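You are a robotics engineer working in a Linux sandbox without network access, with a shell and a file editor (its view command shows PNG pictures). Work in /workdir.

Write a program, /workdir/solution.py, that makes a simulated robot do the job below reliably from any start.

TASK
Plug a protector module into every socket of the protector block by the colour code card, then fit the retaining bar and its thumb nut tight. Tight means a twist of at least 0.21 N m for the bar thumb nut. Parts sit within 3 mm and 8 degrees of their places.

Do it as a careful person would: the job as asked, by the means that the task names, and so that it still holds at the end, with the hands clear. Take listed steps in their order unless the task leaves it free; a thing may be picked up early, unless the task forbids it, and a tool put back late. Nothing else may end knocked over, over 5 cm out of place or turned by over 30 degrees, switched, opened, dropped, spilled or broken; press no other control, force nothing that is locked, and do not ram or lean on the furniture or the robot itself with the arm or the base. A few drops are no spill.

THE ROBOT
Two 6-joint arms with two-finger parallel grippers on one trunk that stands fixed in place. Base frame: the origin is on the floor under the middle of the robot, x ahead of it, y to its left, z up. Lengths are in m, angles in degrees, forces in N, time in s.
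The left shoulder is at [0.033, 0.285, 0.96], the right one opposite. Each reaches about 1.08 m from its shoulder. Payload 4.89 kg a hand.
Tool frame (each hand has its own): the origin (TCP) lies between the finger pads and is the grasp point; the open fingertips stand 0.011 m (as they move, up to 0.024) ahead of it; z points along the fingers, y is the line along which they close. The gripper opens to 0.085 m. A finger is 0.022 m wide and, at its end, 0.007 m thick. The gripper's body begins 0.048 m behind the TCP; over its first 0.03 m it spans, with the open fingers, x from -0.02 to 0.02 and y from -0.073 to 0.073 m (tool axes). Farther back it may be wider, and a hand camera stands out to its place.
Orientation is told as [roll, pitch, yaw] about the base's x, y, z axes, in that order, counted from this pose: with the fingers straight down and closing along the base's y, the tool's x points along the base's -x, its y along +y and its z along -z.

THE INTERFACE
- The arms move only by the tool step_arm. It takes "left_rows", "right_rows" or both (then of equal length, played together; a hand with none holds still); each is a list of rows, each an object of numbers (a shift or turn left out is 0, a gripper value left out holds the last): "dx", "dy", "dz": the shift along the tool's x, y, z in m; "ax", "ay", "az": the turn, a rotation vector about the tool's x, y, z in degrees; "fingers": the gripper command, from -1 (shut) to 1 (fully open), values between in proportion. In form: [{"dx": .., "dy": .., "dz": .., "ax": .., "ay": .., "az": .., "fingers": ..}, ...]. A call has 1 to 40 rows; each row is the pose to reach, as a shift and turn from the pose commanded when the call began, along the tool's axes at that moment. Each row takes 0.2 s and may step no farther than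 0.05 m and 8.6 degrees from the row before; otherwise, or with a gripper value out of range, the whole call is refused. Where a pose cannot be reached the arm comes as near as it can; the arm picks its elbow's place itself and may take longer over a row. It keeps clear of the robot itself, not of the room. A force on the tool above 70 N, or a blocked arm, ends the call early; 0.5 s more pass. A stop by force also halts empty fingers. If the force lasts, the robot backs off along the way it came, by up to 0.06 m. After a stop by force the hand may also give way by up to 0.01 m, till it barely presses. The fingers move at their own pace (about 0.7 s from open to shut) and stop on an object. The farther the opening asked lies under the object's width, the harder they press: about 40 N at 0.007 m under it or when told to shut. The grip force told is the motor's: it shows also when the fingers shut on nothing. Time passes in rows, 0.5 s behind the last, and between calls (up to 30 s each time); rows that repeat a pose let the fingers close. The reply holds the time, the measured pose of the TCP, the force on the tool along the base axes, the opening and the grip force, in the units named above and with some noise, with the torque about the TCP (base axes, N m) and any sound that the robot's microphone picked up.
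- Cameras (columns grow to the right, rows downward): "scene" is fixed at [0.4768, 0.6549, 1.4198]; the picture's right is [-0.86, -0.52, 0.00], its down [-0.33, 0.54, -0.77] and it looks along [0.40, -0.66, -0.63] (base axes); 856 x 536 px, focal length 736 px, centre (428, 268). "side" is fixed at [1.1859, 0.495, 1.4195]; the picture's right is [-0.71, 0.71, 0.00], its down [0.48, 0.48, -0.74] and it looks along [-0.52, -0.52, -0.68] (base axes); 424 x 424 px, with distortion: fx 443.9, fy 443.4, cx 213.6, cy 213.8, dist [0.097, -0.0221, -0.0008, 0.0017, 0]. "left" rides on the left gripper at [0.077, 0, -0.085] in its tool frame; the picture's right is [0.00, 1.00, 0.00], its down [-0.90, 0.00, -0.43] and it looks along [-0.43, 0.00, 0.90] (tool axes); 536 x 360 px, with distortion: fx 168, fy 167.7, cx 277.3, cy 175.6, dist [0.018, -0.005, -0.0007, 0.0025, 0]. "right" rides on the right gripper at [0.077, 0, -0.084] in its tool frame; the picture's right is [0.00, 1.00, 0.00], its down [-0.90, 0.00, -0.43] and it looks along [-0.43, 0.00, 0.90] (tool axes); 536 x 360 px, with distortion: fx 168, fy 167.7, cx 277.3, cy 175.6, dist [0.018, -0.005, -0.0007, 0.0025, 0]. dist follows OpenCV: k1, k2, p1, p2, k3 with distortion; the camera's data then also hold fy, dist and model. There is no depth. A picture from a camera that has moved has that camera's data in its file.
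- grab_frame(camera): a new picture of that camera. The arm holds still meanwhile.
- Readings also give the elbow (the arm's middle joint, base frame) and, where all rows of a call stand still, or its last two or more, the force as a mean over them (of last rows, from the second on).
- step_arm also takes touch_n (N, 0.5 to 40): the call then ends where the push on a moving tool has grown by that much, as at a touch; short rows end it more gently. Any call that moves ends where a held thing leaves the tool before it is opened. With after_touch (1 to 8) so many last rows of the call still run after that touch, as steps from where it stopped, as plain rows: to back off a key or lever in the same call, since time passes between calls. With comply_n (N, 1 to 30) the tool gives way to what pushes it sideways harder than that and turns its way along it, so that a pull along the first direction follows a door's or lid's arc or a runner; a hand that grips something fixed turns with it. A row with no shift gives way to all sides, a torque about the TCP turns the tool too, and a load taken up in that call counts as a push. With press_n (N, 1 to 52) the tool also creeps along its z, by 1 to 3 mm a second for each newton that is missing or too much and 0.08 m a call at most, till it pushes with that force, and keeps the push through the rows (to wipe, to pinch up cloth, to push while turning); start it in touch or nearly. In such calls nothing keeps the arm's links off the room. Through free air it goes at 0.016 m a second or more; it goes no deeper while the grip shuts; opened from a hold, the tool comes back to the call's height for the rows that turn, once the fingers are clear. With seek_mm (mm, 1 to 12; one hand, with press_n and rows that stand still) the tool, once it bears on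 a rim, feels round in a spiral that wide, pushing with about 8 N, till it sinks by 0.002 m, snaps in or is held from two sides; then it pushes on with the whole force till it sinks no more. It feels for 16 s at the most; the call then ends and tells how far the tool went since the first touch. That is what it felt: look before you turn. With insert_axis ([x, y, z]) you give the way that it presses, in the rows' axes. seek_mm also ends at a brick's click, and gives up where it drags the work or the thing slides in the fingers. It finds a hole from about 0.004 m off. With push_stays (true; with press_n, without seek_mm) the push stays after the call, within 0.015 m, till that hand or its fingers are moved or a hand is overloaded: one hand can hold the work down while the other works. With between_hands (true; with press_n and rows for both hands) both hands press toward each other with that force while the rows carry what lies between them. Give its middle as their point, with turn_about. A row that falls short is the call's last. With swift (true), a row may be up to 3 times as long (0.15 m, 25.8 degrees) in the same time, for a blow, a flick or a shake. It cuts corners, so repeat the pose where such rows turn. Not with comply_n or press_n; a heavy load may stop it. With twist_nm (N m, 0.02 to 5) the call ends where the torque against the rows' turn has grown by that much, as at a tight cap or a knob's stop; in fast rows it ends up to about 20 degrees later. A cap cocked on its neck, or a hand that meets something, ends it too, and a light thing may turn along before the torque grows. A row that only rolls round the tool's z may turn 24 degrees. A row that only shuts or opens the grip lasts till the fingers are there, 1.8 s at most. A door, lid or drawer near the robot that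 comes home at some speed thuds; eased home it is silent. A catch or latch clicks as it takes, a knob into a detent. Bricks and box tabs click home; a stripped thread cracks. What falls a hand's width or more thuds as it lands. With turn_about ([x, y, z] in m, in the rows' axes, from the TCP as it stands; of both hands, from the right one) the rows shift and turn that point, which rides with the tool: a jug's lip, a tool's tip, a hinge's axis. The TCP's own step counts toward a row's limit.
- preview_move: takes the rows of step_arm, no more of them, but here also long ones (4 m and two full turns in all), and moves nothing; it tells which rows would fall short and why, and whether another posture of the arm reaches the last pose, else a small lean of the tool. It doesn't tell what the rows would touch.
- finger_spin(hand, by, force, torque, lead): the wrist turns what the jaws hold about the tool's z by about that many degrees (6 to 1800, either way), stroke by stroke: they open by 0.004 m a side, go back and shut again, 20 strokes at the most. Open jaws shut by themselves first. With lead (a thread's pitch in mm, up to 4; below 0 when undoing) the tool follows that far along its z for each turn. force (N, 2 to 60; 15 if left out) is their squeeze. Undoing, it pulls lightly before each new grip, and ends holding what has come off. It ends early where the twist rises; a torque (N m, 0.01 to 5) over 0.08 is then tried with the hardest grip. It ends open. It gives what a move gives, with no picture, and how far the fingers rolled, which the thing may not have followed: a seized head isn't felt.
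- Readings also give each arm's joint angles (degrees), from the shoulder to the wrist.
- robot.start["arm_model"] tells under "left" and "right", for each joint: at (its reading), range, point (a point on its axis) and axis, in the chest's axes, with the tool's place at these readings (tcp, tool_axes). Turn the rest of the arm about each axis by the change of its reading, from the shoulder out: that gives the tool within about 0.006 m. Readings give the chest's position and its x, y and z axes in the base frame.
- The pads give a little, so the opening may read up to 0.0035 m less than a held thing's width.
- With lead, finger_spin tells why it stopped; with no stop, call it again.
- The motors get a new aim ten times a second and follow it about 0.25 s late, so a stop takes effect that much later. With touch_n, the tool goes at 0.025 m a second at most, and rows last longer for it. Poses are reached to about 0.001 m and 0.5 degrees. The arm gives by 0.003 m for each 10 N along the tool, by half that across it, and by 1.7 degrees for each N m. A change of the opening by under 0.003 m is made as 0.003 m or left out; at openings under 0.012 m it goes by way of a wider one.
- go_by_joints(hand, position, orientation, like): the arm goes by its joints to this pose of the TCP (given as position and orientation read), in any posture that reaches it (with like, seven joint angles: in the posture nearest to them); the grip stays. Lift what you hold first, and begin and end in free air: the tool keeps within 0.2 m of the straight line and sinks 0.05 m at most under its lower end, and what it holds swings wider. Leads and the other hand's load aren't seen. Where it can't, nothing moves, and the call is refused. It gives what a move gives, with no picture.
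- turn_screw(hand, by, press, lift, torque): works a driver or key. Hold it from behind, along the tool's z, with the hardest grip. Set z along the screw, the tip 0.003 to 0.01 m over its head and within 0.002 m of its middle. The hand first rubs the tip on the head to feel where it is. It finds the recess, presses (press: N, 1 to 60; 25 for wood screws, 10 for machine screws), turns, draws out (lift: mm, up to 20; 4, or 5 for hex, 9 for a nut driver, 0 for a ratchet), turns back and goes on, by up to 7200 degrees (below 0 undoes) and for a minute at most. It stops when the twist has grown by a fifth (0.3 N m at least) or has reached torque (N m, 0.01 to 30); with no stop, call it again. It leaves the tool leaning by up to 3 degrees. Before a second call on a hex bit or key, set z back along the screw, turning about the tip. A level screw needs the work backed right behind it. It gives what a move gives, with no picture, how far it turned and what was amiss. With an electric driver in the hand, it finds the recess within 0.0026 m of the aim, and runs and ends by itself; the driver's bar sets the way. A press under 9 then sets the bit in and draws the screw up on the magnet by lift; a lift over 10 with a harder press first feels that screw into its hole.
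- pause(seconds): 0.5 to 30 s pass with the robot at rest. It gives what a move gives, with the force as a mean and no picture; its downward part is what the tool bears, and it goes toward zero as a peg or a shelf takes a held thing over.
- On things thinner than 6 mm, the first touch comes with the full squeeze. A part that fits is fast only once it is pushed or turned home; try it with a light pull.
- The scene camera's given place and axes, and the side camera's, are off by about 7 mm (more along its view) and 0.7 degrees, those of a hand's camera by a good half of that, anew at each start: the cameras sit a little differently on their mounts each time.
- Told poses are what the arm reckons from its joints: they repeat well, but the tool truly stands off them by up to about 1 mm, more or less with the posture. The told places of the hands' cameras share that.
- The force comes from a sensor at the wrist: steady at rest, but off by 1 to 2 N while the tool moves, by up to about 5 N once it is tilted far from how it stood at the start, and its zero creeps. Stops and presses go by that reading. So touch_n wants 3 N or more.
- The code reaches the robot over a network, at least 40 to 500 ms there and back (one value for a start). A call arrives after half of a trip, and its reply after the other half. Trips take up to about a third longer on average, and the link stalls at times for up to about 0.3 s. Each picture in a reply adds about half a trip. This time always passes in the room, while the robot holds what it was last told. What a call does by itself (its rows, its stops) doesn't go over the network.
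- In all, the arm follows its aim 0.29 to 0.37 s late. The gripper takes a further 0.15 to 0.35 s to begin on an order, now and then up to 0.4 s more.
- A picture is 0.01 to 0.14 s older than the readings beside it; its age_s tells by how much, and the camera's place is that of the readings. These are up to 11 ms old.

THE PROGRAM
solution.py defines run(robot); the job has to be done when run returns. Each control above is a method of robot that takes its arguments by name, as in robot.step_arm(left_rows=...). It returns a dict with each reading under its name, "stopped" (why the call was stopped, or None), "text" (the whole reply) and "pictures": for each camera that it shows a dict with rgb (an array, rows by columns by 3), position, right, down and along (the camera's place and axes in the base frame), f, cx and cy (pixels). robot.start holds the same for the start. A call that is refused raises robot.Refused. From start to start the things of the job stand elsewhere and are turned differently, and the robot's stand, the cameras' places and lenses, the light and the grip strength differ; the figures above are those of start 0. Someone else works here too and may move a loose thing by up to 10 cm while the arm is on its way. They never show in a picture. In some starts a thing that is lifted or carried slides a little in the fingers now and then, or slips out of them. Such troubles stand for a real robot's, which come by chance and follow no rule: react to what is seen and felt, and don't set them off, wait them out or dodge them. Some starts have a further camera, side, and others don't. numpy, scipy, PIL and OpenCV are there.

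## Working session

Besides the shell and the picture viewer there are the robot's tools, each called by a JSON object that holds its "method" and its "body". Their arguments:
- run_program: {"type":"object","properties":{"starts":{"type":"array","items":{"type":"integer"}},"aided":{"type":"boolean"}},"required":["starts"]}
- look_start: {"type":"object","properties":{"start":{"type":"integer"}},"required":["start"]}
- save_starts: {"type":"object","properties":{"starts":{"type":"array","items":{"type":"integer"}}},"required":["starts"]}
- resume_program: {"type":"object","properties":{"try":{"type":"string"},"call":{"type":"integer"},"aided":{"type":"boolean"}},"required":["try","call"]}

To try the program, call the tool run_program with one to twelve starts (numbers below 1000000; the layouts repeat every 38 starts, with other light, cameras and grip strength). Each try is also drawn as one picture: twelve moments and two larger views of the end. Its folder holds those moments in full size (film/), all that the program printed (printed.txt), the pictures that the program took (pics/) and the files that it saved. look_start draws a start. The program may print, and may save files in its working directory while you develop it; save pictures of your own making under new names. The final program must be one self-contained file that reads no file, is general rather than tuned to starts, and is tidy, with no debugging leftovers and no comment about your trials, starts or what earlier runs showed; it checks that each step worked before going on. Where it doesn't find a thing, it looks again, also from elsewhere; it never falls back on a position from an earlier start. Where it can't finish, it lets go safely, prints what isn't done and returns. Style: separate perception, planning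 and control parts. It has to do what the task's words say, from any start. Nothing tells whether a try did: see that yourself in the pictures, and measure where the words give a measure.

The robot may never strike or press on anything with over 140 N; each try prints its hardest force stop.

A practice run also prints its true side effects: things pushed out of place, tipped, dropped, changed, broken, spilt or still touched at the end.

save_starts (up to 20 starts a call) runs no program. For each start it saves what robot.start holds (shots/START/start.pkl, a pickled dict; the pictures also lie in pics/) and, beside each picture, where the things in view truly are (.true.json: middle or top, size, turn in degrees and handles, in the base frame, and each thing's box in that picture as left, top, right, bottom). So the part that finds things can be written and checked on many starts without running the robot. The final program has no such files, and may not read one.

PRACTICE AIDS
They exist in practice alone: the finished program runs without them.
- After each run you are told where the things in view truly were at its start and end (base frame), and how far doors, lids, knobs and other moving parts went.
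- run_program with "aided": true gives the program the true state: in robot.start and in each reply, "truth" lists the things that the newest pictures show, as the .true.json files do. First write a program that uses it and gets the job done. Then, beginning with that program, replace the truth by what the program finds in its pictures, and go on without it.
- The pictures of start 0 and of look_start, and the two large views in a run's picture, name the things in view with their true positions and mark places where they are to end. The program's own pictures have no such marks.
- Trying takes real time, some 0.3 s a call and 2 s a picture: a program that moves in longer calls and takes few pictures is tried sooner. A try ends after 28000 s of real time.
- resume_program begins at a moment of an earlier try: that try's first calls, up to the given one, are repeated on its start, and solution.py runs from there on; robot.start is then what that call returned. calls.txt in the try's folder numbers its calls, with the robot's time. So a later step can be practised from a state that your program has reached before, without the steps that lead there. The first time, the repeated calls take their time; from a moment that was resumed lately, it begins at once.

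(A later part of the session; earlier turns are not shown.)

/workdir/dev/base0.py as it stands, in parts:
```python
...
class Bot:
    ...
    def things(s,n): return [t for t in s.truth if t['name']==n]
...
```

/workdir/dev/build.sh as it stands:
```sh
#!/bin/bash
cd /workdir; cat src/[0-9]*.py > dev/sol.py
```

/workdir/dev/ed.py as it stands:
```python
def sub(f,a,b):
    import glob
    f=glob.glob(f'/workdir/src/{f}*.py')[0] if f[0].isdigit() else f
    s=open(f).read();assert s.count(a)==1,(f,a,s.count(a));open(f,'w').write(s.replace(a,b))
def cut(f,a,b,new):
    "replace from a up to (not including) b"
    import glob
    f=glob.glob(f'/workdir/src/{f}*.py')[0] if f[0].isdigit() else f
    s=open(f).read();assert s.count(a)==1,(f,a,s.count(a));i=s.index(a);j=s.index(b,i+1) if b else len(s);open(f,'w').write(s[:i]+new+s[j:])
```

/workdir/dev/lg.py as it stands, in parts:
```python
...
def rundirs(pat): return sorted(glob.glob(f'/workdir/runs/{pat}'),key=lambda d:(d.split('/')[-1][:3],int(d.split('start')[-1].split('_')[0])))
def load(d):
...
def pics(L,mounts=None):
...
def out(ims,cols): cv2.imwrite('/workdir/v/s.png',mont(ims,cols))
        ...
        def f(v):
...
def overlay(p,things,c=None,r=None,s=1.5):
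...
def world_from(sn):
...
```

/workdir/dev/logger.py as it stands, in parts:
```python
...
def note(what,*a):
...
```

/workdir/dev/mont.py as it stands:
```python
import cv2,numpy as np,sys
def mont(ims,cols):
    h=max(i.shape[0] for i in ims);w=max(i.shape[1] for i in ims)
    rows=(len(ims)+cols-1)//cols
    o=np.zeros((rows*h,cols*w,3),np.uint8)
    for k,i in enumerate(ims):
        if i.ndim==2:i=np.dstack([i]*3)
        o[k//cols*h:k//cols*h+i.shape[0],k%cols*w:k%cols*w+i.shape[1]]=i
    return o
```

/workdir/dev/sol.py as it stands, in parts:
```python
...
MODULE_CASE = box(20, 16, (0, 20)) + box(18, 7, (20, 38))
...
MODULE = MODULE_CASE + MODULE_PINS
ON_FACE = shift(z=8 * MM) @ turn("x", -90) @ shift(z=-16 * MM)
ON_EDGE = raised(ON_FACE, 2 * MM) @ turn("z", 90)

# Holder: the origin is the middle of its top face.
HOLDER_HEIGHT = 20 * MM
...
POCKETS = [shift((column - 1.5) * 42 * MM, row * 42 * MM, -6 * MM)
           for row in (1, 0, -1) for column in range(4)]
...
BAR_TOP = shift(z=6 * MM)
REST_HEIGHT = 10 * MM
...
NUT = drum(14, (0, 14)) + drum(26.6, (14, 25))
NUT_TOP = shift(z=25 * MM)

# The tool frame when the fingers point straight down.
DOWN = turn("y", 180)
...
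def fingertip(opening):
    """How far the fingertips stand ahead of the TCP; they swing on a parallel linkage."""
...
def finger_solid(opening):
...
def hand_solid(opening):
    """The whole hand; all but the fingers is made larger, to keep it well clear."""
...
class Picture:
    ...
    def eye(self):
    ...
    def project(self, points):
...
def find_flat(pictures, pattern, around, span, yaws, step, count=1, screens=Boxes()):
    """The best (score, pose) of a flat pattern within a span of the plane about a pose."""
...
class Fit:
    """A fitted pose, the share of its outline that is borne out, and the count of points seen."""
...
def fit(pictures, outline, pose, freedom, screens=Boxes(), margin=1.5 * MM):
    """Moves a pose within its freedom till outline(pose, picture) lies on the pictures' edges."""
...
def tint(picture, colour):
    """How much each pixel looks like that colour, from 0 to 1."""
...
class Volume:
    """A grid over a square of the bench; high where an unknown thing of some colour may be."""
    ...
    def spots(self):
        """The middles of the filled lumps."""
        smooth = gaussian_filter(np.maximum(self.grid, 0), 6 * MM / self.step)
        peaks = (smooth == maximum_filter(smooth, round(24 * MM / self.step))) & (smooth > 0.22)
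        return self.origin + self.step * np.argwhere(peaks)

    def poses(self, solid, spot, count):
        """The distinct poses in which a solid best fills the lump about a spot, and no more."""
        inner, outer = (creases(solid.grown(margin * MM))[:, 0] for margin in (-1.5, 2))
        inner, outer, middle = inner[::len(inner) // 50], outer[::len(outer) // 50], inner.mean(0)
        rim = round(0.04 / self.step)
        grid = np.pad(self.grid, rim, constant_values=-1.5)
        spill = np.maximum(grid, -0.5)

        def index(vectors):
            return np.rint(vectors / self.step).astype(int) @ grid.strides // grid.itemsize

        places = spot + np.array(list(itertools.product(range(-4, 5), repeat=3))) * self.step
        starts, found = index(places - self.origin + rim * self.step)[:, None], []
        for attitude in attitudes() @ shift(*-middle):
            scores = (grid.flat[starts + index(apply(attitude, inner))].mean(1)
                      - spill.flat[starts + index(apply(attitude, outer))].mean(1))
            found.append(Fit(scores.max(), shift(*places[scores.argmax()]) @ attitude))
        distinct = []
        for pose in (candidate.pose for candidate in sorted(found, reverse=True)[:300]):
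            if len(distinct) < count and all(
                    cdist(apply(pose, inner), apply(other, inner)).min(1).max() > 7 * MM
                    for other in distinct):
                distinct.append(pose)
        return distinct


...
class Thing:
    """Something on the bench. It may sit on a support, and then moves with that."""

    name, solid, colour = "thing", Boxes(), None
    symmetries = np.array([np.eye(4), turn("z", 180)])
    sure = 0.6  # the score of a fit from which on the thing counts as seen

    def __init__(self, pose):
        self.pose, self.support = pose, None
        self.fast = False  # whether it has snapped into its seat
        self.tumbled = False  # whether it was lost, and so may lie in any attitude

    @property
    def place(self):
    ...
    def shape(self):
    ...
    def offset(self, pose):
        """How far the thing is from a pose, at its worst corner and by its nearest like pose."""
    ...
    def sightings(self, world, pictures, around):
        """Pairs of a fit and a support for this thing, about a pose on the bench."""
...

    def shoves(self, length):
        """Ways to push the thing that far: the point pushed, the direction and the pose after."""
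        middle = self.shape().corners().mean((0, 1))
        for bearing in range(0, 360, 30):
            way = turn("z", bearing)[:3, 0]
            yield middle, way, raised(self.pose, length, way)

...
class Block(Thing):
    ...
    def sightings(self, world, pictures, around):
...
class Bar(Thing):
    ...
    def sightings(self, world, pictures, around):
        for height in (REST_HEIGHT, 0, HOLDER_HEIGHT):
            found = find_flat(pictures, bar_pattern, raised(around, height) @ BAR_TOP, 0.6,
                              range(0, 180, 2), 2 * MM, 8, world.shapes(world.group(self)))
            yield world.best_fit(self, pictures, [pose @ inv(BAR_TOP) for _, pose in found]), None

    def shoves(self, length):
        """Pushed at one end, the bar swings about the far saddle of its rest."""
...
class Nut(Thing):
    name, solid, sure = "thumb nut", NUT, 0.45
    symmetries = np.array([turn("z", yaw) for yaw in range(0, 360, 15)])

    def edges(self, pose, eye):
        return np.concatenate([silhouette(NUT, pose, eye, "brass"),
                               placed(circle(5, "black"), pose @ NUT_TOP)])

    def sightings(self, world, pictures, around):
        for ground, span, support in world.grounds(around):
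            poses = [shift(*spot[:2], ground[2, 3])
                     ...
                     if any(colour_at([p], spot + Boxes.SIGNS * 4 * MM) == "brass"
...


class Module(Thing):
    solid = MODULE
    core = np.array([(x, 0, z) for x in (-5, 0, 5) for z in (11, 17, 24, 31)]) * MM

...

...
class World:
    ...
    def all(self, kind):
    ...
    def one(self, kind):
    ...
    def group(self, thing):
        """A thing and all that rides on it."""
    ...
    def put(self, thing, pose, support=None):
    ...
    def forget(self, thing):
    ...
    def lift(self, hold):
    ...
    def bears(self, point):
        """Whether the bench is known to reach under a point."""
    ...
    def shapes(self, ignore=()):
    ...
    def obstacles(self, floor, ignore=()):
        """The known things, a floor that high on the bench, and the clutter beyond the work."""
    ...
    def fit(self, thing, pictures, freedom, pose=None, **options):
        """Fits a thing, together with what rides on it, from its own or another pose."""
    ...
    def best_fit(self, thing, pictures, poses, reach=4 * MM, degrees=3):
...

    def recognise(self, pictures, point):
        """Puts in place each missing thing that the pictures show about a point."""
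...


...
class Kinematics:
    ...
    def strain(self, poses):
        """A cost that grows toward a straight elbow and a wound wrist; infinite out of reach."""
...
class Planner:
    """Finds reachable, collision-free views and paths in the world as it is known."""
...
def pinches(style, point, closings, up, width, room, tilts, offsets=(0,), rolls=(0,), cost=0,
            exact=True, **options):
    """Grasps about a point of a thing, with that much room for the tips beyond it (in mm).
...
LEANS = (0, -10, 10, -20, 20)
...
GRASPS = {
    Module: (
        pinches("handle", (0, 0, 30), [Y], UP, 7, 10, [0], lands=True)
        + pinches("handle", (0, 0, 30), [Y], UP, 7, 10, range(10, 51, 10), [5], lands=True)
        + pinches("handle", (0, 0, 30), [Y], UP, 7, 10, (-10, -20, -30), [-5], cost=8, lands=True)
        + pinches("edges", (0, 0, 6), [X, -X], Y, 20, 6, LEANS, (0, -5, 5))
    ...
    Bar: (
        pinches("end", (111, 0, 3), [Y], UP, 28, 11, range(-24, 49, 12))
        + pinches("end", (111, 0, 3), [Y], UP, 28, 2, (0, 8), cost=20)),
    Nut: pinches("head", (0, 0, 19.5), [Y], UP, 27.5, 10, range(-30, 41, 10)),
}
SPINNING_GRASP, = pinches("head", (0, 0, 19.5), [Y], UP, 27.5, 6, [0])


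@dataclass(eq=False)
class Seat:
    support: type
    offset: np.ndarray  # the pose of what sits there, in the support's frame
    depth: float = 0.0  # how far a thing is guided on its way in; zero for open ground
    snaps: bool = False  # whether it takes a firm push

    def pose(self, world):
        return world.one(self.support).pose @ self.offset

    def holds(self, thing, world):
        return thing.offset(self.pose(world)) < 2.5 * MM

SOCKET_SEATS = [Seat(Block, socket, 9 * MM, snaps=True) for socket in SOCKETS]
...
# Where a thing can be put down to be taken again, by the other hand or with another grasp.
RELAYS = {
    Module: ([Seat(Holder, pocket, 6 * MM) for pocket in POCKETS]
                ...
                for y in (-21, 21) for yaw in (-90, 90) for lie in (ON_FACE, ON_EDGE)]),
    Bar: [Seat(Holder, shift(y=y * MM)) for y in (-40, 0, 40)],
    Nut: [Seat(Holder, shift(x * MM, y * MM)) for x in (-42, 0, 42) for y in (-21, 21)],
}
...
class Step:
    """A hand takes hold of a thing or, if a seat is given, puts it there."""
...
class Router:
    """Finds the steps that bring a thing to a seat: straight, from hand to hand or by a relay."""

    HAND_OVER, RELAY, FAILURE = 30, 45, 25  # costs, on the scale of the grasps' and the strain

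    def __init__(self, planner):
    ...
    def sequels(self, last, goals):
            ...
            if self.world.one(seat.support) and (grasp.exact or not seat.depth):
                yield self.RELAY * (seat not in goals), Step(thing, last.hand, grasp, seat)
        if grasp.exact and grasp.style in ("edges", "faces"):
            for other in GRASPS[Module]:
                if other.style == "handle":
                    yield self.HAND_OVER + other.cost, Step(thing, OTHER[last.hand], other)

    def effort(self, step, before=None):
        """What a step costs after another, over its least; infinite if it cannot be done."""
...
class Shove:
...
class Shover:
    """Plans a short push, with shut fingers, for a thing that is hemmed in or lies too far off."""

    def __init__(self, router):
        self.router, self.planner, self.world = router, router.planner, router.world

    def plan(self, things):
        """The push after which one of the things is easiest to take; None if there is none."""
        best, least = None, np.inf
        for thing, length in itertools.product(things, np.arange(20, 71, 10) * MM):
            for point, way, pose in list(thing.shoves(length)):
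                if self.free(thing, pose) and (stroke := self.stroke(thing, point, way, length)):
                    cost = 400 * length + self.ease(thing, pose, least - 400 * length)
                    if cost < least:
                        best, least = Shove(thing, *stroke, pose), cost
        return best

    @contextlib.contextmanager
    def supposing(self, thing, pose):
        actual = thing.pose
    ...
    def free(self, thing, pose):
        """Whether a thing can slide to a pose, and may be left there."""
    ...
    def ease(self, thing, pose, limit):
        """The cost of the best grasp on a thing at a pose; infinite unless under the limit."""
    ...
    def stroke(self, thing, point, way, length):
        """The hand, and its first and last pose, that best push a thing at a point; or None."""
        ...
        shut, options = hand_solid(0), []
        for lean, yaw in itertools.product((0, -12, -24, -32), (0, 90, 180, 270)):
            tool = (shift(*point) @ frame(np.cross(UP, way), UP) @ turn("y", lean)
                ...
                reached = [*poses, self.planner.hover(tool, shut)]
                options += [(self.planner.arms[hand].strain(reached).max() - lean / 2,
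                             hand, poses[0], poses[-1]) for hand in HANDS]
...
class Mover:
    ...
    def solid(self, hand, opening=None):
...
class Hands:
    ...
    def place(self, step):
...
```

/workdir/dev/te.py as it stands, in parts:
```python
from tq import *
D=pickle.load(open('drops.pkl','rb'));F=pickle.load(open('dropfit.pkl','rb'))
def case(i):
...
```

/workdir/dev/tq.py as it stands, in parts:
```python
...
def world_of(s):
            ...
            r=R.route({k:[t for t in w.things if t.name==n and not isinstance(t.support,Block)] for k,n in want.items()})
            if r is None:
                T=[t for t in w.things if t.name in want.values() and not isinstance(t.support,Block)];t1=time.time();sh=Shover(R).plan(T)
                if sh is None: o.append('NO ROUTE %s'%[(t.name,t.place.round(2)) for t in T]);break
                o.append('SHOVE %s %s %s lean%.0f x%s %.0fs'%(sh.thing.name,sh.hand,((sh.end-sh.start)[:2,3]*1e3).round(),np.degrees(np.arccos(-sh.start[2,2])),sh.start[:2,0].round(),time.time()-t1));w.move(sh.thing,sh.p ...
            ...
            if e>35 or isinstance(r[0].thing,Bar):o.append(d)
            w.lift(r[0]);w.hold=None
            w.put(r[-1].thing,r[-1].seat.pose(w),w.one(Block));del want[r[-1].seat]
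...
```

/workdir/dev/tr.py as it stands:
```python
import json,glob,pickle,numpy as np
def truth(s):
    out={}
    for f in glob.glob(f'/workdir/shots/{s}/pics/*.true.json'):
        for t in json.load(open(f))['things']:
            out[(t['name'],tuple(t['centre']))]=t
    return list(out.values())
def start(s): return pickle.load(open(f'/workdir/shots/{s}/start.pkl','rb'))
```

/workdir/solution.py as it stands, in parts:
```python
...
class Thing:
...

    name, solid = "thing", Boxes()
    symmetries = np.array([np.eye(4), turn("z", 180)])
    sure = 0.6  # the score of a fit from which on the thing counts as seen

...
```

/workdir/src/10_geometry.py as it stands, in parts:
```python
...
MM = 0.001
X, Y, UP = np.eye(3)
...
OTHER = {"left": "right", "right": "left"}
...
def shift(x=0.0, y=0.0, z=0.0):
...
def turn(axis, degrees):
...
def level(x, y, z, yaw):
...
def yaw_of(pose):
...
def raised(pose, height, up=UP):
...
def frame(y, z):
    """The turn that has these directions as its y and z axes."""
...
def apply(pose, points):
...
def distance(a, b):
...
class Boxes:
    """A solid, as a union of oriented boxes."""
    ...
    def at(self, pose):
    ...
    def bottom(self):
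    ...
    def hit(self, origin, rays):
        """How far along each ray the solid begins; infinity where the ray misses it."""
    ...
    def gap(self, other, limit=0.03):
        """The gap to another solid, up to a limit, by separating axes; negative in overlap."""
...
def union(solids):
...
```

```bash
cd /workdir/dev && cat > t2.py <<'EOF'
from tq import *
for s in [6,19,27,36]:
    w=world_of(s);R=Router(Planner(start(s),w,{}));S=Shover(R)
    for m,k in zip(w.all(Module),SOCKET_SEATS): w.put(m,k.pose(w),w.one(Block))
    bar=w.one(Bar);print(s);length=.05
    for point,way,pose in list(bar.shoves(length)):
        if not(point[1]<bar.place[1] and way[0]<0): continue
        with S.supposing(bar,pose): print(' bears',w.bears(bar.place),[(t.name,round(1e3*(bar.shape()+w.one(Rest).shape()).gap(t.shape()))) for t in w.all((Holder,Card,Nut))])
        body=bar.shape();shut=hand_solid(0)
        for lean, yaw in itertools.product((-16,-24, -32), (0, 90, 180, 270)):
            tool = (shift(*point) @ frame(np.cross(UP, way), UP) @ turn("y", lean)
                    @ turn("z", yaw) @ DOWN @ shift(z=-fingertip(0)))
            tool = raised(tool, body.bottom() + 3 * MM - finger_solid(0).at(tool).bottom())
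            while (gap := shut.at(tool).gap(body)) < 5 * MM:
                tool = raised(tool, gap - 6 * MM, way)
            poses = [raised(tool, share * (length + gap), way) for share in np.linspace(0, 1, 5)]
            print('  ',lean,yaw,tool[:3,3],tool[:3,2],R.planner.arms['right'].strain(poses).max().round(),[round(1e3*min(shut.at(p).gap(t.shape()) for p in poses)) for t in w.all((Holder,Card,Nut))])
EOF
python3 t2.py
```

```text
6
 bears True [('colour code card', 30), ('module holder', 10), ('thumb nut', 17)]
   -16 0 [ 1.056 -0.158  0.779] [-0.275 -0.019 -0.961] inf [30, 30, 30]
   -16 90 [ 1.053 -0.158  0.778] [-0.275 -0.019 -0.961] inf [30, 30, 30]
   -16 180 [ 1.056 -0.158  0.779] [-0.275 -0.019 -0.961] inf [30, 30, 30]
   -16 270 [ 1.053 -0.158  0.778] [-0.275 -0.019 -0.961] inf [30, 30, 30]
   -24 0 [ 1.053 -0.158  0.779] [-0.406 -0.028 -0.914] inf [30, 30, 30]
   -24 90 [ 1.055 -0.158  0.778] [-0.406 -0.028 -0.914] inf [30, 30, 30]
   -24 180 [ 1.053 -0.158  0.779] [-0.406 -0.028 -0.914] inf [30, 30, 30]
   -24 270 [ 1.055 -0.158  0.778] [-0.406 -0.028 -0.914] inf [30, 30, 30]
   -32 0 [ 1.052 -0.158  0.779] [-0.529 -0.037 -0.848] inf [30, 29, 30]
   -32 90 [ 1.054 -0.158  0.777] [-0.529 -0.037 -0.848] inf [30, 30, 30]
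   -32 180 [ 1.052 -0.158  0.779] [-0.529 -0.037 -0.848] inf [30, 29, 30]
   -32 270 [ 1.054 -0.158  0.777] [-0.529 -0.037 -0.848] inf [30, 30, 30]
19
 bears True [('colour code card', 30), ('module holder', 16), ('thumb nut', 4)]
   -16 0 [ 1.049 -0.106  0.779] [-0.275 -0.019 -0.961] inf [30, 30, 30]
   -16 90 [ 1.046 -0.106  0.778] [-0.275 -0.019 -0.961] inf [30, 30, 27]
   -16 180 [ 1.049 -0.106  0.779] [-0.275 -0.019 -0.961] inf [30, 30, 30]
   -16 270 [ 1.046 -0.106  0.778] [-0.275 -0.019 -0.961] inf [30, 30, 27]
   -24 0 [ 1.046 -0.106  0.779] [-0.406 -0.028 -0.914] inf [30, 30, 25]
   -24 90 [ 1.048 -0.106  0.778] [-0.406 -0.028 -0.914] inf [30, 30, 28]
   -24 180 [ 1.046 -0.106  0.779] [-0.406 -0.028 -0.914] inf [30, 30, 25]
   -24 270 [ 1.048 -0.106  0.778] [-0.406 -0.028 -0.914] inf [30, 30, 28]
   -32 0 [ 1.045 -0.106  0.779] [-0.529 -0.037 -0.848] inf [30, 30, 21]
   -32 90 [ 1.047 -0.106  0.777] [-0.529 -0.037 -0.848] inf [30, 30, 25]
   -32 180 [ 1.045 -0.106  0.779] [-0.529 -0.037 -0.848] inf [30, 30, 21]
   -32 270 [ 1.047 -0.106  0.777] [-0.529 -0.037 -0.848] inf [30, 30, 25]
27
 bears True [('colour code card', 30), ('module holder', -2), ('thumb nut', 30)]
   -16 0 [ 1.056 -0.28   0.779] [-0.276 -0.    -0.961] inf [30, 26, 30]
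   -16 90 [ 1.053 -0.28   0.778] [-0.276 -0.    -0.961] inf [30, 22, 30]
   -16 180 [ 1.056 -0.28   0.779] [-0.276 -0.    -0.961] inf [30, 26, 30]
   -16 270 [ 1.053 -0.28   0.778] [-0.276  0.    -0.961] inf [30, 22, 30]
   -24 0 [ 1.052 -0.28   0.779] [-0.407 -0.    -0.914] inf [30, 20, 30]
   -24 90 [ 1.055 -0.28   0.778] [-0.407 -0.    -0.914] inf [30, 23, 30]
   -24 180 [ 1.052 -0.28   0.779] [-0.407 -0.    -0.914] inf [30, 20, 30]
   -24 270 [ 1.055 -0.28   0.778] [-0.407  0.    -0.914] inf [30, 23, 30]
   -32 0 [ 1.051 -0.28   0.779] [-0.53  -0.    -0.848] inf [30, 18, 30]
   -32 90 [ 1.054 -0.28   0.777] [-0.53  -0.    -0.848] inf [30, 20, 30]
   -32 180 [ 1.051 -0.28   0.779] [-0.53  -0.    -0.848] inf [30, 18, 30]
   -32 270 [ 1.054 -0.28   0.777] [-0.53   0.    -0.848] inf [30, 20, 30]
36
 bears True [('colour code card', 30), ('module holder', 3), ('thumb nut', 7)]
   -16 0 [ 1.045 -0.327  0.779] [-0.275  0.014 -0.961] inf [30, 30, 30]
   -16 90 [ 1.042 -0.327  0.778] [-0.275  0.014 -0.961] inf [30, 27, 30]
   -16 180 [ 1.045 -0.327  0.779] [-0.275  0.014 -0.961] inf [30, 30, 30]
   -16 270 [ 1.042 -0.327  0.778] [-0.275  0.014 -0.961] inf [30, 27, 30]
   -24 0 [ 1.042 -0.327  0.779] [-0.406  0.021 -0.914] inf [30, 26, 30]
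   -24 90 [ 1.044 -0.327  0.778] [-0.406  0.021 -0.914] inf [30, 27, 30]
   -24 180 [ 1.042 -0.327  0.779] [-0.406  0.021 -0.914] inf [30, 26, 30]
   -24 270 [ 1.044 -0.327  0.778] [-0.406  0.021 -0.914] inf [30, 27, 30]
   -32 0 [ 1.041 -0.327  0.779] [-0.529  0.028 -0.848] inf [30, 25, 30]
   -32 90 [ 1.043 -0.327  0.777] [-0.529  0.028 -0.848] inf [30, 27, 30]
   -32 180 [ 1.041 -0.327  0.779] [-0.529  0.028 -0.848] inf [30, 25, 30]
   -32 270 [ 1.043 -0.327  0.777] [-0.529  0.028 -0.848] inf [30, 27, 30]
```

```bash
cd /workdir/dev && python3 - <<'EOF'
from ed import *
sub('46',"itertools.product((0, -12, -24, -32), (0, 90, 180, 270))","itertools.product(range(-32, 33, 8), (0, 90, 180, 270))")
sub('46',".max() - lean / 2,",".max() + abs(lean) / 2,")
EOF
./build.sh; python3 t.py
```

```text
6 SHOVE right [-55.  -4.] lean32 x[-1. -0.] 0s  R:end+24>shelf L:end>S[9, 4, 5, 4]
11 SHOVE right [-45.  -3.] lean24 x[-1. -0.] 0s  R:end+24>S[8, 5]
17 SHOVE right [-46.   1.] lean24 x[-1.  0.] 0s  R:end+12>S[8, 13]
19 NONE
21 SHOVE right [-35.   2.] lean32 x[-1.  0.] 0s  R:end+24>shelf L:end>S[9, 40, 5, 4]
24 SHOVE right [-56.  -1.] lean24 x[-1. -0.] 0s  R:end+12>S[8, 13]
26 SHOVE right [-45.   0.] lean32 x[-1.  0.] 0s  R:end+24>shelf L:end>S[16, 5, 5, 4]
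27 SHOVE right [-46.   0.] lean24 x[-1.  0.] 0s  R:end+24>S[6, 5]
30 SHOVE right [-46.  -2.] lean32 x[-0.  1.] 0s  R:end+24>S[15, 7]
31 SHOVE right [-46.   1.] lean24 x[-1.  0.] 0s  R:end+24>S[5, 7]
32 SHOVE right [-45.  -5.] lean24 x[-1. -0.] 0s  R:end+24>S[5, 9]
33 SHOVE right [-46.   2.] lean24 x[-1.  0.] 0s  R:end+24>S[5, 5]
34 SHOVE right [-55.  -5.] lean24 x[-1. -0.] 1s  R:end+24>S[5, 5]
35 SHOVE right [-36.  -1.] lean24 x[-0.  1.] 0s  R:end+12>shelf L:end>S[15, 4, 5, 4]
36 SHOVE right [-36.   2.] lean24 x[0. 1.] 0s  R:end+24>S[6, 5]
37 SHOVE right [-35.   3.] lean24 x[-1.  0.] 0s  R:end+24>S[5, 8]
```

```bash
cd /workdir/dev && python3 - <<'EOF'
from ed import *
cut('44','    Bar: (\n        pinches("end"','SPINNING_GRASP','''    Bar: (
        pinches("end", (111, 0, 3), [Y], UP, 28, 11, range(-24, 49, 12))
        + pinches("end", (111, 0, 3), [Y], UP, 28, 2, (0, 8), cost=20)
        + pinches("end", (111, 0, 3), [Y], UP, 28, 12, range(-15, 46, 15), rolls=(-8, -4, 4, 8),
                  cost=120)
        + pinches("middle", (0, 0, 3), [Y], UP, 28, 2.3, [0], range(-75, 76, 25), cost=30)),
    Nut: (
        pinches("head", (0, 0, 19.5), [Y], UP, 27.5, 10, range(-30, 41, 10))
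        + pinches("head", (0, 0, 19.5), [Y], UP, 27.5, 4, [0], cost=10)
        + pinches("hub", (0, 0, 1), [X, -X], Y, 14, 8, LEANS, (0, -4, 4))
        + pinches("rim", (0, 0, 22), [X, -X], Y, 27.5, 7, LEANS, (0, -5, 5), (0, -10, 10))
        + pinches("foot", (0, 0, 4), [Y], -UP, 14, 5, LEANS)),
}
HAND_OVERS = {"edges": "handle", "faces": "handle", "hub": "head", "foot": "rim"}
''')
sub('44','''    Nut: [Seat(Holder, shift(x * MM, y * MM)) for x in (-42, 0, 42) for y in (-21, 21)],''','''    Nut: [Seat(Holder, spot @ lie) for spot in SHELF for lie in (np.eye(4), ON_RIM)],''')
cut('44','RELAYS = {','    Bar: [Seat','''SHELF = [level(x * MM, y * MM, 0, yaw) for x in (-42, 0, 42) for y in (-21, 21) for yaw in (-90, 90)]
RELAYS = {
    Module: ([Seat(Holder, pocket, 6 * MM) for pocket in POCKETS]
             + [Seat(Holder, spot @ lie) for spot in SHELF for lie in (ON_FACE, ON_EDGE)]
             + [Seat(Holder, spot @ ON_PINS, cost=60) for spot in SHELF]),
''')
sub('44','''    snaps: bool = False  # whether it takes a firm push
''','''    snaps: bool = False  # whether it takes a firm push
    cost: float = 0.0
''')
sub('44','''        return thing.offset(self.pose(world)) < 2.5 * MM''','''        return thing.offset(self.pose(world)) < 2.5 * MM and thing.fast == self.snaps''')
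sub('44','''                yield self.RELAY * (seat not in goals), Step(thing, last.hand, grasp, seat)
        if grasp.exact and grasp.style in ("edges", "faces"):
            for other in GRASPS[Module]:
                if other.style == "handle":
                    yield self.HAND_OVER + other.cost, Step(thing, OTHER[last.hand], other)
''','''                extra = self.crowding(seat, thing) if seat in goals else self.RELAY + seat.cost
                yield extra, Step(thing, last.hand, grasp, seat)
        for other in GRASPS[type(thing)]:
            if grasp.exact and other.style == HAND_OVERS.get(grasp.style):
                yield self.HAND_OVER + other.cost, Step(thing, OTHER[last.hand], other)

    def crowding(self, seat, thing):
        """Seats beside a loose module are filled last, so as not to hem that in."""
        return self.CROWDING * any(
            other is not thing and not other.fast
            and distance(other.pose, seat.pose(self.world)) < 0.075
            for other in self.world.all(Module))
''')
sub('44','''    HAND_OVER, RELAY, FAILURE = 30, 45, 25  # costs, on the scale of the grasps' and the strain
''','''    HAND_OVER, RELAY, FAILURE, CROWDING = 30, 45, 25, 150  # on the scale of the grasps' costs
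''')
sub('15','''ON_EDGE = raised(ON_FACE, 2 * MM) @ turn("z", 90)
''','''ON_EDGE = raised(ON_FACE, 2 * MM) @ turn("z", 90)
ON_PINS = shift(z=9 * MM)
''')
sub('15','''NUT_TOP = shift(z=25 * MM)
''','''NUT_TOP = shift(z=25 * MM)
ON_RIM = shift(z=13.6 * MM) @ turn("x", -90) @ shift(z=-19.5 * MM)
''')
sub('46','''    def plan(self, things):
        """The push after which one of the things is easiest to take; None if there is none."""
        best, least = None, np.inf
''','''    def plan(self, things, step=None):
        """The push that best eases taking one of the things; None unless well worth it.

        The step is how one of them can be taken as they are.
        """
        best = None
        least = step.grasp.cost + self.router.effort(step) - self.COST if step else np.inf
''')
sub('46','''                if self.free(thing, pose) and (stroke := self.stroke(thing, point, way, length)):
                    cost = 400 * length + self.ease(thing, pose, least - 400 * length)
                    if cost < least:
                        best, least = Shove(thing, *stroke, pose), cost
''','''                cost = 400 * length
                if (cost < least and self.free(thing, pose)
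                        and (stroke := self.stroke(thing, point, way, length))):
                    cost += self.ease(thing, pose, least - cost)
                    if cost < least:
                        best, least = Shove(thing, *stroke, pose), cost
''')
sub('46','''    def __init__(self, router):''','''    COST = 70

    def __init__(self, router):''')
sub('tq.py','''            if r is None:
                T=[t for t in w.things if t.name in want.values() and not isinstance(t.support,Block)];t1=time.time();sh=Shover(R).plan(T)
''','''            T=[t for t in w.things if t.name in want.values() and not isinstance(t.support,Block)];t1=time.time();sh=Shover(R).plan(T,r and r[0])
            if r is None or sh:
''')
sub('tq.py',"w.lift(r[0]);w.hold=None","w.lift(r[0]);w.hold=None;r[0].thing.fast=r[-1].seat.snaps")
EOF
./build.sh; (python3 tq.py '[19,22,3,15,29,26]' > /tmp/a1 & python3 tq.py '[0,1,13,20,21,30]' > /tmp/a2 & wait); cat /tmp/a1 /tmp/a2 | cut -c1-250
```

```text
19 8s  R:edg L:han>S[40] |SHOVE retaining bar left [-25.  -2.] lean32 x[-1. -0.] 1s |SHOVE retaining bar right [-25.  -4.] lean32 x[-1. -0.] 0s |SHOVE retaining bar right [35.  2.] lean24 x[ 0. -1.] 0s | L:end+24>S[69]
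22 11s  R:edg+10 L:han+20>S[40] |SHOVE red module left [-66.   0.] lean0 x[0. 1.] 1s | R:end>S
3 7s  R:edg+10 L:han+20>S[65] | R:end>S
15 17s  R:edg-10 L:han+10>S[68] | R:end+12>S
29 25s  R:edg-20 L:han>S[42] | L:end>S
26 15s  L:han+40>S[44] |SHOVE retaining bar right [-45.   0.] lean32 x[-1.  0.] 1s | R:end+24>shelf L:end>S
0 16s  R:end>S
1 15s  R:end>S
13 11s  R:end+24>S
20 14s  R:edg L:han>S[40] | R:end+24>S
21 11s SHOVE retaining bar right [-35.   2.] lean32 x[-1.  0.] 1s | R:end+24>shelf L:end>S[40]
30 17s SHOVE retaining bar right [-46.  -2.] lean32 x[-0.  1.] 1s | R:end+24>S
```

```bash
cd /workdir/dev && python3 - <<'EOF'
from ed import *
sub('25','''    name, solid, sure = "thumb nut", NUT, 0.45
''','''    name, solid, colour, coloured, sure = "thumb nut", NUT, "brass", NUT, 0.45
''')
sub('25','''    solid = MODULE
''','''    solid, coloured = MODULE, MODULE_CASE
''')
sub('25','''    name, solid, colour = "thing", Boxes(), None
''','''    name, solid = "thing", Boxes()
    colour, coloured = None, Boxes()  # the colour by which it stands out, and the part that has it
''')
sub('25','''    def recognise(self, pictures, point):''','''    def free_fit(self, thing, pictures, pose):
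        """Fits a thing with freedom in all directions; sinking into others counts against it."""
        corners = thing.solid.corners()
        twists = np.minimum(0.2, 6 * MM / np.roll(np.ptp(corners, (0, 1)), (1, 2)).max())
        for _ in range(2):
            middle = pose @ shift(*corners.mean((0, 1)))
            found = self.fit(thing, pictures,
                             [(middle, v) for v in np.diag([3 * MM] * 3 + [twists] * 3)], pose)
            pose = found.pose
        found.score += 50 * min(0, thing.solid.at(pose).gap(self.obstacles(0, [thing])) + MM)
        return found

    def volume(self, thing, pictures, point, span, step):
        """Where the pictures show the colour of a missing thing, about a point."""
        alike = union(other.shape() for other in self.things if other.colour == thing.colour)
        return Volume(pictures, thing.colour, shift(*point[:2], self.bench), span, step,
                      self.shapes(), alike)

    def make_out(self, thing, pictures, spot):
        """Puts a missing thing in place if the pictures show it at a spot, in any attitude."""
        volume = self.volume(thing, pictures, spot, 0.12, 2 * MM)
        spots = sorted(volume.spots(), key=lambda other: norm(other - spot))[:1]
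        found = max((self.free_fit(thing, pictures, pose) for spot in spots
                     for pose in volume.poses(thing.coloured, spot, 6)), default=Fit(0.0, None))
        note("made out", thing, found)
        if found.score > thing.sure + 0.02:
            under = [base for base in self.all((Block, Holder))
                     if base.shape().hit(found.pose[:3, 3], -UP) < np.inf]
            self.put(thing, found.pose, *under[:1])

    def recognise(self, pictures, point):''')
EOF
./build.sh; cat > tf.py <<'EOF'
from lg import *
for d in rundirs(sys.argv[1]):
    L=load(d);P=pics(L);S=[p for p in P if 'survey>search' in p.e['where']];after=P[P.index(S[-1])+1]
    S=[p for p in S if len(p.e['world']['missing'])>5][:4];P[0].mounts.update(after.e['mounts'])
    w=world_from(after.e['world']);o=[]
    for t in [t for t in w.things if t.colour and t.support is None]:
        w.forget(t);t0=time.time();v=w.volume(t,S,w.one(Holder).place,.36,4*MM);sp=v.spots();c=t.coloured.at(t.pose).corners().mean((0,1))
        o.append('%s %d/%.0f'%(t.colour,len(sp),norm(sp-c,axis=1).min()*1e3 if len(sp) else -1));w.things.append(t)
    print(d[-12:],' | '.join(o),'%.1fs'%(time.time()-t0),flush=True)
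EOF
python3 tf.py '012*'
```

```text
s/012_start0 brass 223/4 | black 5/14 | green 1/11 | black 5/9 | blue 2/9 0.7s
s/012_start3 brass 167/19 | black 12/13 | black 12/8 | blue 2/9 0.7s
s/012_start4 brass 317/4 | black 10/2 | black 10/9 | green 1/2 | black 10/13 | blue 2/4 0.7s
s/012_start6 brass 670/4 | black 15/9 | blue 2/5 | black 15/8 | blue 3/9 0.7s
s/012_start7 brass 123/13 | black 16/11 | black 16/8 0.6s
s/012_start9 brass 244/17 | green 1/9 0.7s
/012_start12 brass 181/62 | black 8/8 | black 8/8 0.7s
/012_start14 brass 108/7 | black 5/11 | black 5/10 | black 5/12 | blue 2/8 0.6s
/012_start19 brass 201/13 | green 1/9 | green 1/6 | black 8/0 0.6s
/012_start23 brass 85/15 | black 13/8 | black 13/9 | black 13/5 | blue 2/8 0.7s
/012_start26 brass 182/4 | black 6/8 | blue 2/6 | black 5/4 | blue 3/9 0.7s
/012_start30 brass 17/11 | black 13/8 | green 1/5 | black 12/12 | blue 2/8 0.7s
```

```bash
cd /workdir/dev && cat > t.py <<'EOF'
from lg import *
ims=[];C=[]
for d in rundirs('012*'):
    L=load(d);P=pics(L);S=[p for p in P if 'survey>search' in p.e['where']];after=P[P.index(S[-1])+1]
    S=[p for p in S if len(p.e['world']['missing'])>5][:4];C.append(([p.e for p in S],after.e['mounts'],after.e['world'],d[-12:]))
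    if d.split('start')[-1] in('0','6','7','12'):
        p=S[1];ims+=[np.clip(p.rgb[...,::-1],0,255).astype(np.uint8),(np.dstack([tint(p,'black'),tint(p,'brass'),tint(p,'brass')])*255).astype(np.uint8)]
pickle.dump(C,open('rings.pkl','wb'));out(ims,4)
EOF
python3 t.py
```

```text
(no output)
```

View /workdir/v/s.png

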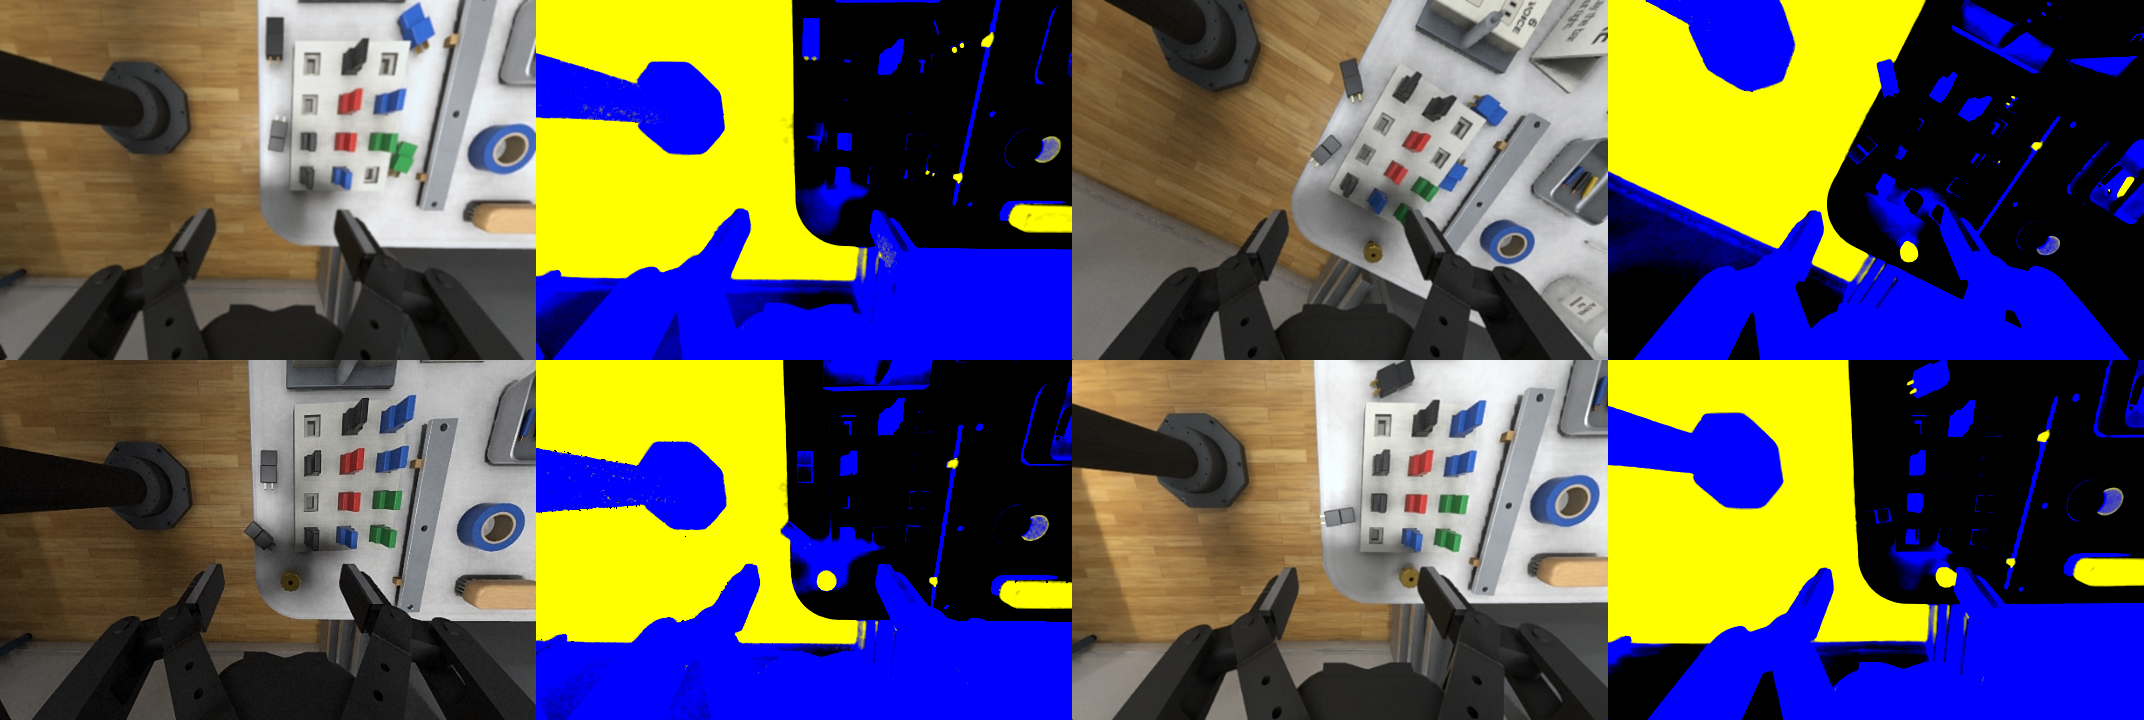

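```bash
cd /workdir/dev && python3 - <<'EOF'
from ed import *
cut('24','''        """The middles of the filled lumps."""''','    def poses','''        """The middles of the filled lumps that are small and stand apart."""
        near, wide = (gaussian_filter(np.maximum(self.grid, 0), size * MM / self.step)
                      for size in (6, 20))
        peaks = near == maximum_filter(near, round(24 * MM / self.step))
        return self.origin + self.step * np.argwhere(peaks & (near > np.maximum(0.2, 2 * wide)))

''')
EOF
./build.sh; cat > tf.py <<'EOF'
from lg import *
for E,M,W,d in pickle.load(open('rings.pkl','rb')):
    S=pics(E,M);w=world_from(W);o=[]
    for t in [t for t in w.things if t.colour and t.support is None]:
        w.forget(t);t0=time.time();v=w.volume(t,S,w.one(Holder).place,.36,4*MM);sp=v.spots();c=t.coloured.at(t.pose).corners().mean((0,1))
        o.append('%s %d/%.0f'%(t.colour,len(sp),norm(sp-c,axis=1).min()*1e3 if len(sp) else -1));w.things.append(t)
    print(d[-12:],' | '.join(o),'%.1fs'%(time.time()-t0),flush=True)
EOF
python3 tf.py
```

```text
s/012_start0 brass 6/4 | black 4/14 | green 1/11 | black 4/9 | blue 2/9 0.6s
s/012_start3 brass 4/19 | black 16/13 | black 15/8 | blue 2/9 0.7s
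s/012_start4 brass 8/4 | black 10/2 | black 9/9 | green 1/2 | black 10/13 | blue 2/4 0.6s
s/012_start6 brass 7/4 | black 13/9 | blue 2/5 | black 13/8 | blue 3/9 0.6s
s/012_start7 brass 11/13 | black 18/11 | black 17/8 0.6s
s/012_start9 brass 6/17 | green 1/9 0.8s
/012_start12 brass 11/62 | black 9/8 | black 9/8 0.7s
/012_start14 brass 8/7 | black 7/11 | black 9/10 | black 7/12 | blue 2/8 0.7s
/012_start19 brass 8/13 | green 1/9 | green 2/6 | black 7/0 0.7s
/012_start23 brass 9/15 | black 15/8 | black 15/9 | black 15/5 | blue 2/8 0.8s
/012_start26 brass 4/4 | black 7/8 | blue 2/6 | black 7/4 | blue 3/9 0.7s
/012_start30 brass 6/11 | black 14/8 | green 1/5 | black 13/12 | blue 2/8 0.7s
```

```bash
cd /workdir/dev && python3 - <<'EOF'
from ed import *
cut('25','    def make_out(self','    def recognise','''    def make_out(self, thing, pictures, spot):
        """The best fit for a missing thing about a spot, in any attitude."""
        volume = self.volume(thing, pictures, spot, 0.12, 2 * MM)
        spot = min(volume.spots(), key=lambda other: norm(other - spot), default=spot)
        return max(self.free_fit(thing, pictures, pose)
                   for pose in volume.poses(thing.coloured, spot, 6))

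    def under(self, pose):
        """The thing that would support something at a pose; None for the bench."""
        return next((base for base in self.all((Block, Holder))
                     if base.shape().hit(pose[:3, 3], -UP) < np.inf), None)

''')
EOF
./build.sh; cat > tf.py <<'EOF'
from lg import *
for E,M,W,d in pickle.load(open('rings.pkl','rb'))[int(sys.argv[1])::2]:
    S=pics(E,M);w=world_from(W);o=[]
    for t in {t.colour:t for t in w.things if t.colour in('black','brass') and t.support is None}.values():
        w.forget(t);t0=time.time();v=w.volume(t,S,w.one(Holder).place,.36,4*MM);sp=v.spots();c=t.coloured.at(t.pose).corners().mean((0,1))
        sp=sorted(sp,key=lambda s:norm(s-c));F=[w.make_out(t,S,s) for s in sp]
        print(d[-12:],t.colour,' '.join('%.2f/%d@%.0f'%(f.score,f.count,1e3*distance(f.pose,t.pose)) for f in F[:1]+sorted(F[1:])[:-4:-1]),'%.1fs'%(time.time()-t0),flush=True);w.things.append(t)
EOF
(python3 tf.py 0 > /tmp/a1 2>&1 & python3 tf.py 1 > /tmp/a2 2>&1 & wait); cat /tmp/a1 /tmp/a2
```

```text
s/012_start0 brass 0.79/238@1 0.29/205@93 0.23/245@209 0.17/402@243 15.5s
s/012_start0 black 0.77/212@0 0.35/107@292 0.28/59@88 0.23/87@322 8.1s
s/012_start4 brass 0.80/229@1 0.28/196@189 0.22/112@71 0.20/120@94 15.7s
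s/012_start4 black 0.57/119@2 0.35/160@317 0.28/59@126 0.27/168@314 26.6s
s/012_start7 brass 0.77/269@8 0.46/169@157 0.29/181@304 0.23/300@72 27.5s
s/012_start7 black 0.66/225@1 0.47/115@329 0.43/160@292 0.36/123@206 35.8s
/012_start12 brass 0.09/238@71 0.25/248@233 0.21/197@129 0.16/137@255 26.8s
/012_start12 black 0.83/216@0 0.59/60@283 0.41/138@223 0.41/138@223 19.8s
/012_start19 brass 0.46/151@11 0.16/225@90 0.13/245@326 0.11/176@91 24.2s
/012_start19 black 0.65/303@2 0.40/90@108 0.31/126@249 0.25/61@146 21.8s
/012_start26 brass 0.79/227@6 0.32/298@178 0.17/113@270 0.15/265@79 14.3s
/012_start26 black 0.60/201@6 0.38/85@304 0.37/43@223 0.28/126@108 19.0s
s/012_start3 brass 0.66/233@14 0.41/123@266 0.07/260@282 0.00/227@210 9.5s
s/012_start3 black 0.79/120@1 0.43/205@268 0.35/67@82 0.33/148@343 31.0s
s/012_start6 brass 0.77/316@4 0.27/147@166 0.18/184@136 0.15/184@295 19.1s
s/012_start6 black 0.77/255@0 0.49/93@206 0.49/93@206 0.42/147@273 28.3s
s/012_start9 brass 0.63/235@15 0.32/174@114 0.26/245@233 0.19/140@247 13.2s
/012_start14 brass 0.69/249@4 0.29/66@121 0.22/250@241 0.21/114@265 18.1s
/012_start14 black 0.49/128@38 0.45/118@304 0.44/45@138 0.37/104@313 17.6s
/012_start23 brass 0.43/226@16 0.29/94@46 0.24/229@44 0.23/225@108 24.3s
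/012_start23 black 0.70/205@1 0.42/129@296 0.39/89@363 0.39/89@363 40.6s
/012_start30 brass 0.61/315@14 0.29/180@131 0.26/229@200 0.12/157@225 20.1s
/012_start30 black 0.30/209@30 0.44/115@274 0.44/115@274 0.39/68@245 34.1s
```

```bash
cd /workdir/dev && python3 - <<'EOF'
from ed import *
cut('25','''        for height in (REST_HEIGHT, 0, HOLDER_HEIGHT):''','''    def shoves(self, length):
        """Pushed''','''        """A bar that has fallen may lie aslant across other things, but has turned little."""
        searches = [([raised(around, height)], range(0, 180, 2)) for height in (REST_HEIGHT, 0)]
        if self.tumbled:
            searches.append(([around @ level(0, 0, height * MM, yaw_of(self.pose)) @ turn("y", tip)
                              for height in range(0, 71, 10) for tip in range(-21, 22, 7)],
                             range(-36, 37, 3)))
        for planes, yaws in searches:
            found = [Fit(*match) for plane in planes
                     for match in find_flat(pictures, bar_pattern, plane @ BAR_TOP, 0.6, yaws,
                                            2 * MM, 8, world.shapes(world.group(self)))]
            poses = [match.pose @ inv(BAR_TOP) for match in sorted(found)[-8:]]
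            if self.tumbled:
                yield max(world.free_fit(self, pictures, pose) for pose in poses), None
            else:
                yield world.best_fit(self, pictures, poses), None

''')
cut('25','''        corners = thing.solid.corners()
        twists''','''        found.score += 50''','''        corners = thing.solid.corners()
        reaches = [3 * MM] * 3 + [0.2] + [min(0.2, 0.012 / np.ptp(corners[..., 0]))] * 2
        for order in ((0, 1, 2, 3, 4, 5), (2, 4, 5, 0, 1, 3)):
            middle = pose @ shift(*corners.mean((0, 1)))
            found = self.fit(thing, pictures, [(middle, np.diag(reaches)[k]) for k in order], pose)
            pose = found.pose
''')
sub('25','gap(self.obstacles(0, [thing])) + MM)','gap(self.obstacles(0, self.group(thing))) + MM)')
EOF
./build.sh; cat > td.py <<'EOF'
from lg import *
D=pickle.load(open('drops.pkl','rb'));ims=[];prev={}
for i,x in enumerate(D):
    k,c=x['drop']['thing']
    if (k=='Bar')!=(sys.argv[1]=='bar'):continue
    P=pics(x['pics'])[1:];w=world_from(P[-1].e['world']);T=x['drop']['truth']
    for o in prev.setdefault(x['run'],[]): w.put(o,o.pose)
    c0=np.array(T['centre']);t0=time.time()
    c={3:'green',14:'red',43:'black',32:'black',37:'green'}.get(i,c)
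    if k=='Bar':
        t=Bar(level(*c0+(.02,.02,0),-90));t.tumbled=True
        F=[f for f,_ in t.sightings(w,P[:4],shift(*t.place[:2],w.bench))];f=next((f for f in F if f.score>t.sure),max(F));print([round(g.score,2) for g in F],end=' ')
    else: t=Module(np.eye(4),c) if c else Nut(np.eye(4));f=w.make_out(t,P,c0+(.006,-.006,0))
    t.pose=f.pose;f.score>.62 and prev[x['run']].append(t)
    print(i,c,'%.2f'%f.score,'err %.1f'%(norm(apply(f.pose,(0,0,.0145 if c else .003 if k=='Bar' else .0125))-c0)*1e3),'tilt %.0f/%d'%(np.degrees(np.arccos(f.pose[2,2])),T['tilt']),'%.0fs'%(time.time()-t0),end=' | ' if c else '\n')
    ims.append(overlay(P[1],[t],s=.9) if k=='Bar' else overlay(P[1],[t],P[1].project(c0),(40,40),2)[:160,:160])
if sys.argv[1]=='bar': out(ims,4)
EOF
(python3 td.py bar > /tmp/a1 2>&1 & python3 td.py m > /tmp/a2 2>&1 & wait); cat /tmp/a1 /tmp/a2
```

```text
[np.float64(0.28), np.float64(0.59), np.float64(0.34)] 5 None 0.59 err 91.6 tilt 0/63 22s
[np.float64(0.33), np.float64(0.36), np.float64(0.36)] 11 None 0.36 err 135.4 tilt 0/3 24s
[np.float64(0.32), np.float64(0.22), np.float64(0.41)] 17 None 0.41 err 2.8 tilt 5/7 25s
[np.float64(0.37), np.float64(0.18), np.float64(0.13)] 22 None 0.37 err 85.4 tilt 2/10 23s
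[np.float64(0.34), np.float64(0.35), np.float64(0.34)] 27 None 0.35 err 166.9 tilt 1/3 20s
[np.float64(0.37), np.float64(0.29), np.float64(0.32)] 34 None 0.37 err 274.2 tilt 10/2 22s
[np.float64(0.4), np.float64(0.38), np.float64(-1.02)] 40 None 0.40 err 189.2 tilt 1/90 21s
[np.float64(0.33), np.float64(0.5), np.float64(0.5)] 46 None 0.50 err 57.0 tilt 4/71 21s
0 green 0.79 err 0.7 tilt 26/26 2s | 1 blue 0.74 err 0.6 tilt 87/90 2s | 2 black 0.75 err 0.9 tilt 90/90 2s | 3 green 0.78 err 1.1 tilt 90/90 3s | 4 black 0.78 err 0.3 tilt 91/90 2s | 6 red 0.74 err 1.3 tilt 90/90 2s | 7 black 0.74 err 1.8 tilt 91/90 2s | 8 green 0.70 err 1.7 tilt 90/90 2s | 9 blue 0.74 err 1.6 tilt 53/56 2s | 10 blue 0.74 err 1.2 tilt 89/90 2s | 12 black 0.73 err 0.8 tilt 92/90 2s | 13 red 0.81 err 0.9 tilt 0/0 2s | 14 red 0.75 err 1.2 tilt 88/90 3s | 15 blue 0.75 err 0.5 tilt 91/90 2s | 16 None 0.21 err 4.7 tilt 70/180 2s
18 black 0.72 err 0.5 tilt 91/90 2s | 19 blue 0.80 err 0.4 tilt 91/90 2s | 20 green 0.77 err 0.3 tilt 1/0 3s | 21 green 0.79 err 0.8 tilt 128/128 2s | 23 black 0.88 err 1.2 tilt 1/0 2s | 24 blue 0.76 err 0.8 tilt 90/90 2s | 25 red 0.82 err 0.7 tilt 1/0 2s | 26 green 0.82 err 0.4 tilt 1/0 4s | 28 black 0.75 err 0.6 tilt 91/90 2s | 29 red 0.83 err 0.8 tilt 1/0 4s | 30 red 0.75 err 0.7 tilt 6/6 2s | 31 blue 0.82 err 0.7 tilt 0/0 2s | 32 black 0.21 err 9.5 tilt 149/34 2s | 33 None 0.69 err 1.4 tilt 88/90 2s
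35 black 0.66 err 0.9 tilt 65/67 2s | 36 red 0.82 err 0.9 tilt 1/0 2s | 37 green 0.75 err 0.6 tilt 2/0 2s | 38 blue 0.79 err 0.5 tilt 58/58 4s | 39 None 0.75 err 0.9 tilt 2/0 2s
41 black 0.77 err 0.7 tilt 90/90 2s | 42 black 0.71 err 0.3 tilt 118/118 2s | 43 black 0.65 err 0.8 tilt 58/61 4s | 44 black 0.73 err 0.8 tilt 90/90 2s | 45 None 0.68 err 0.9 tilt 87/90 2s
```

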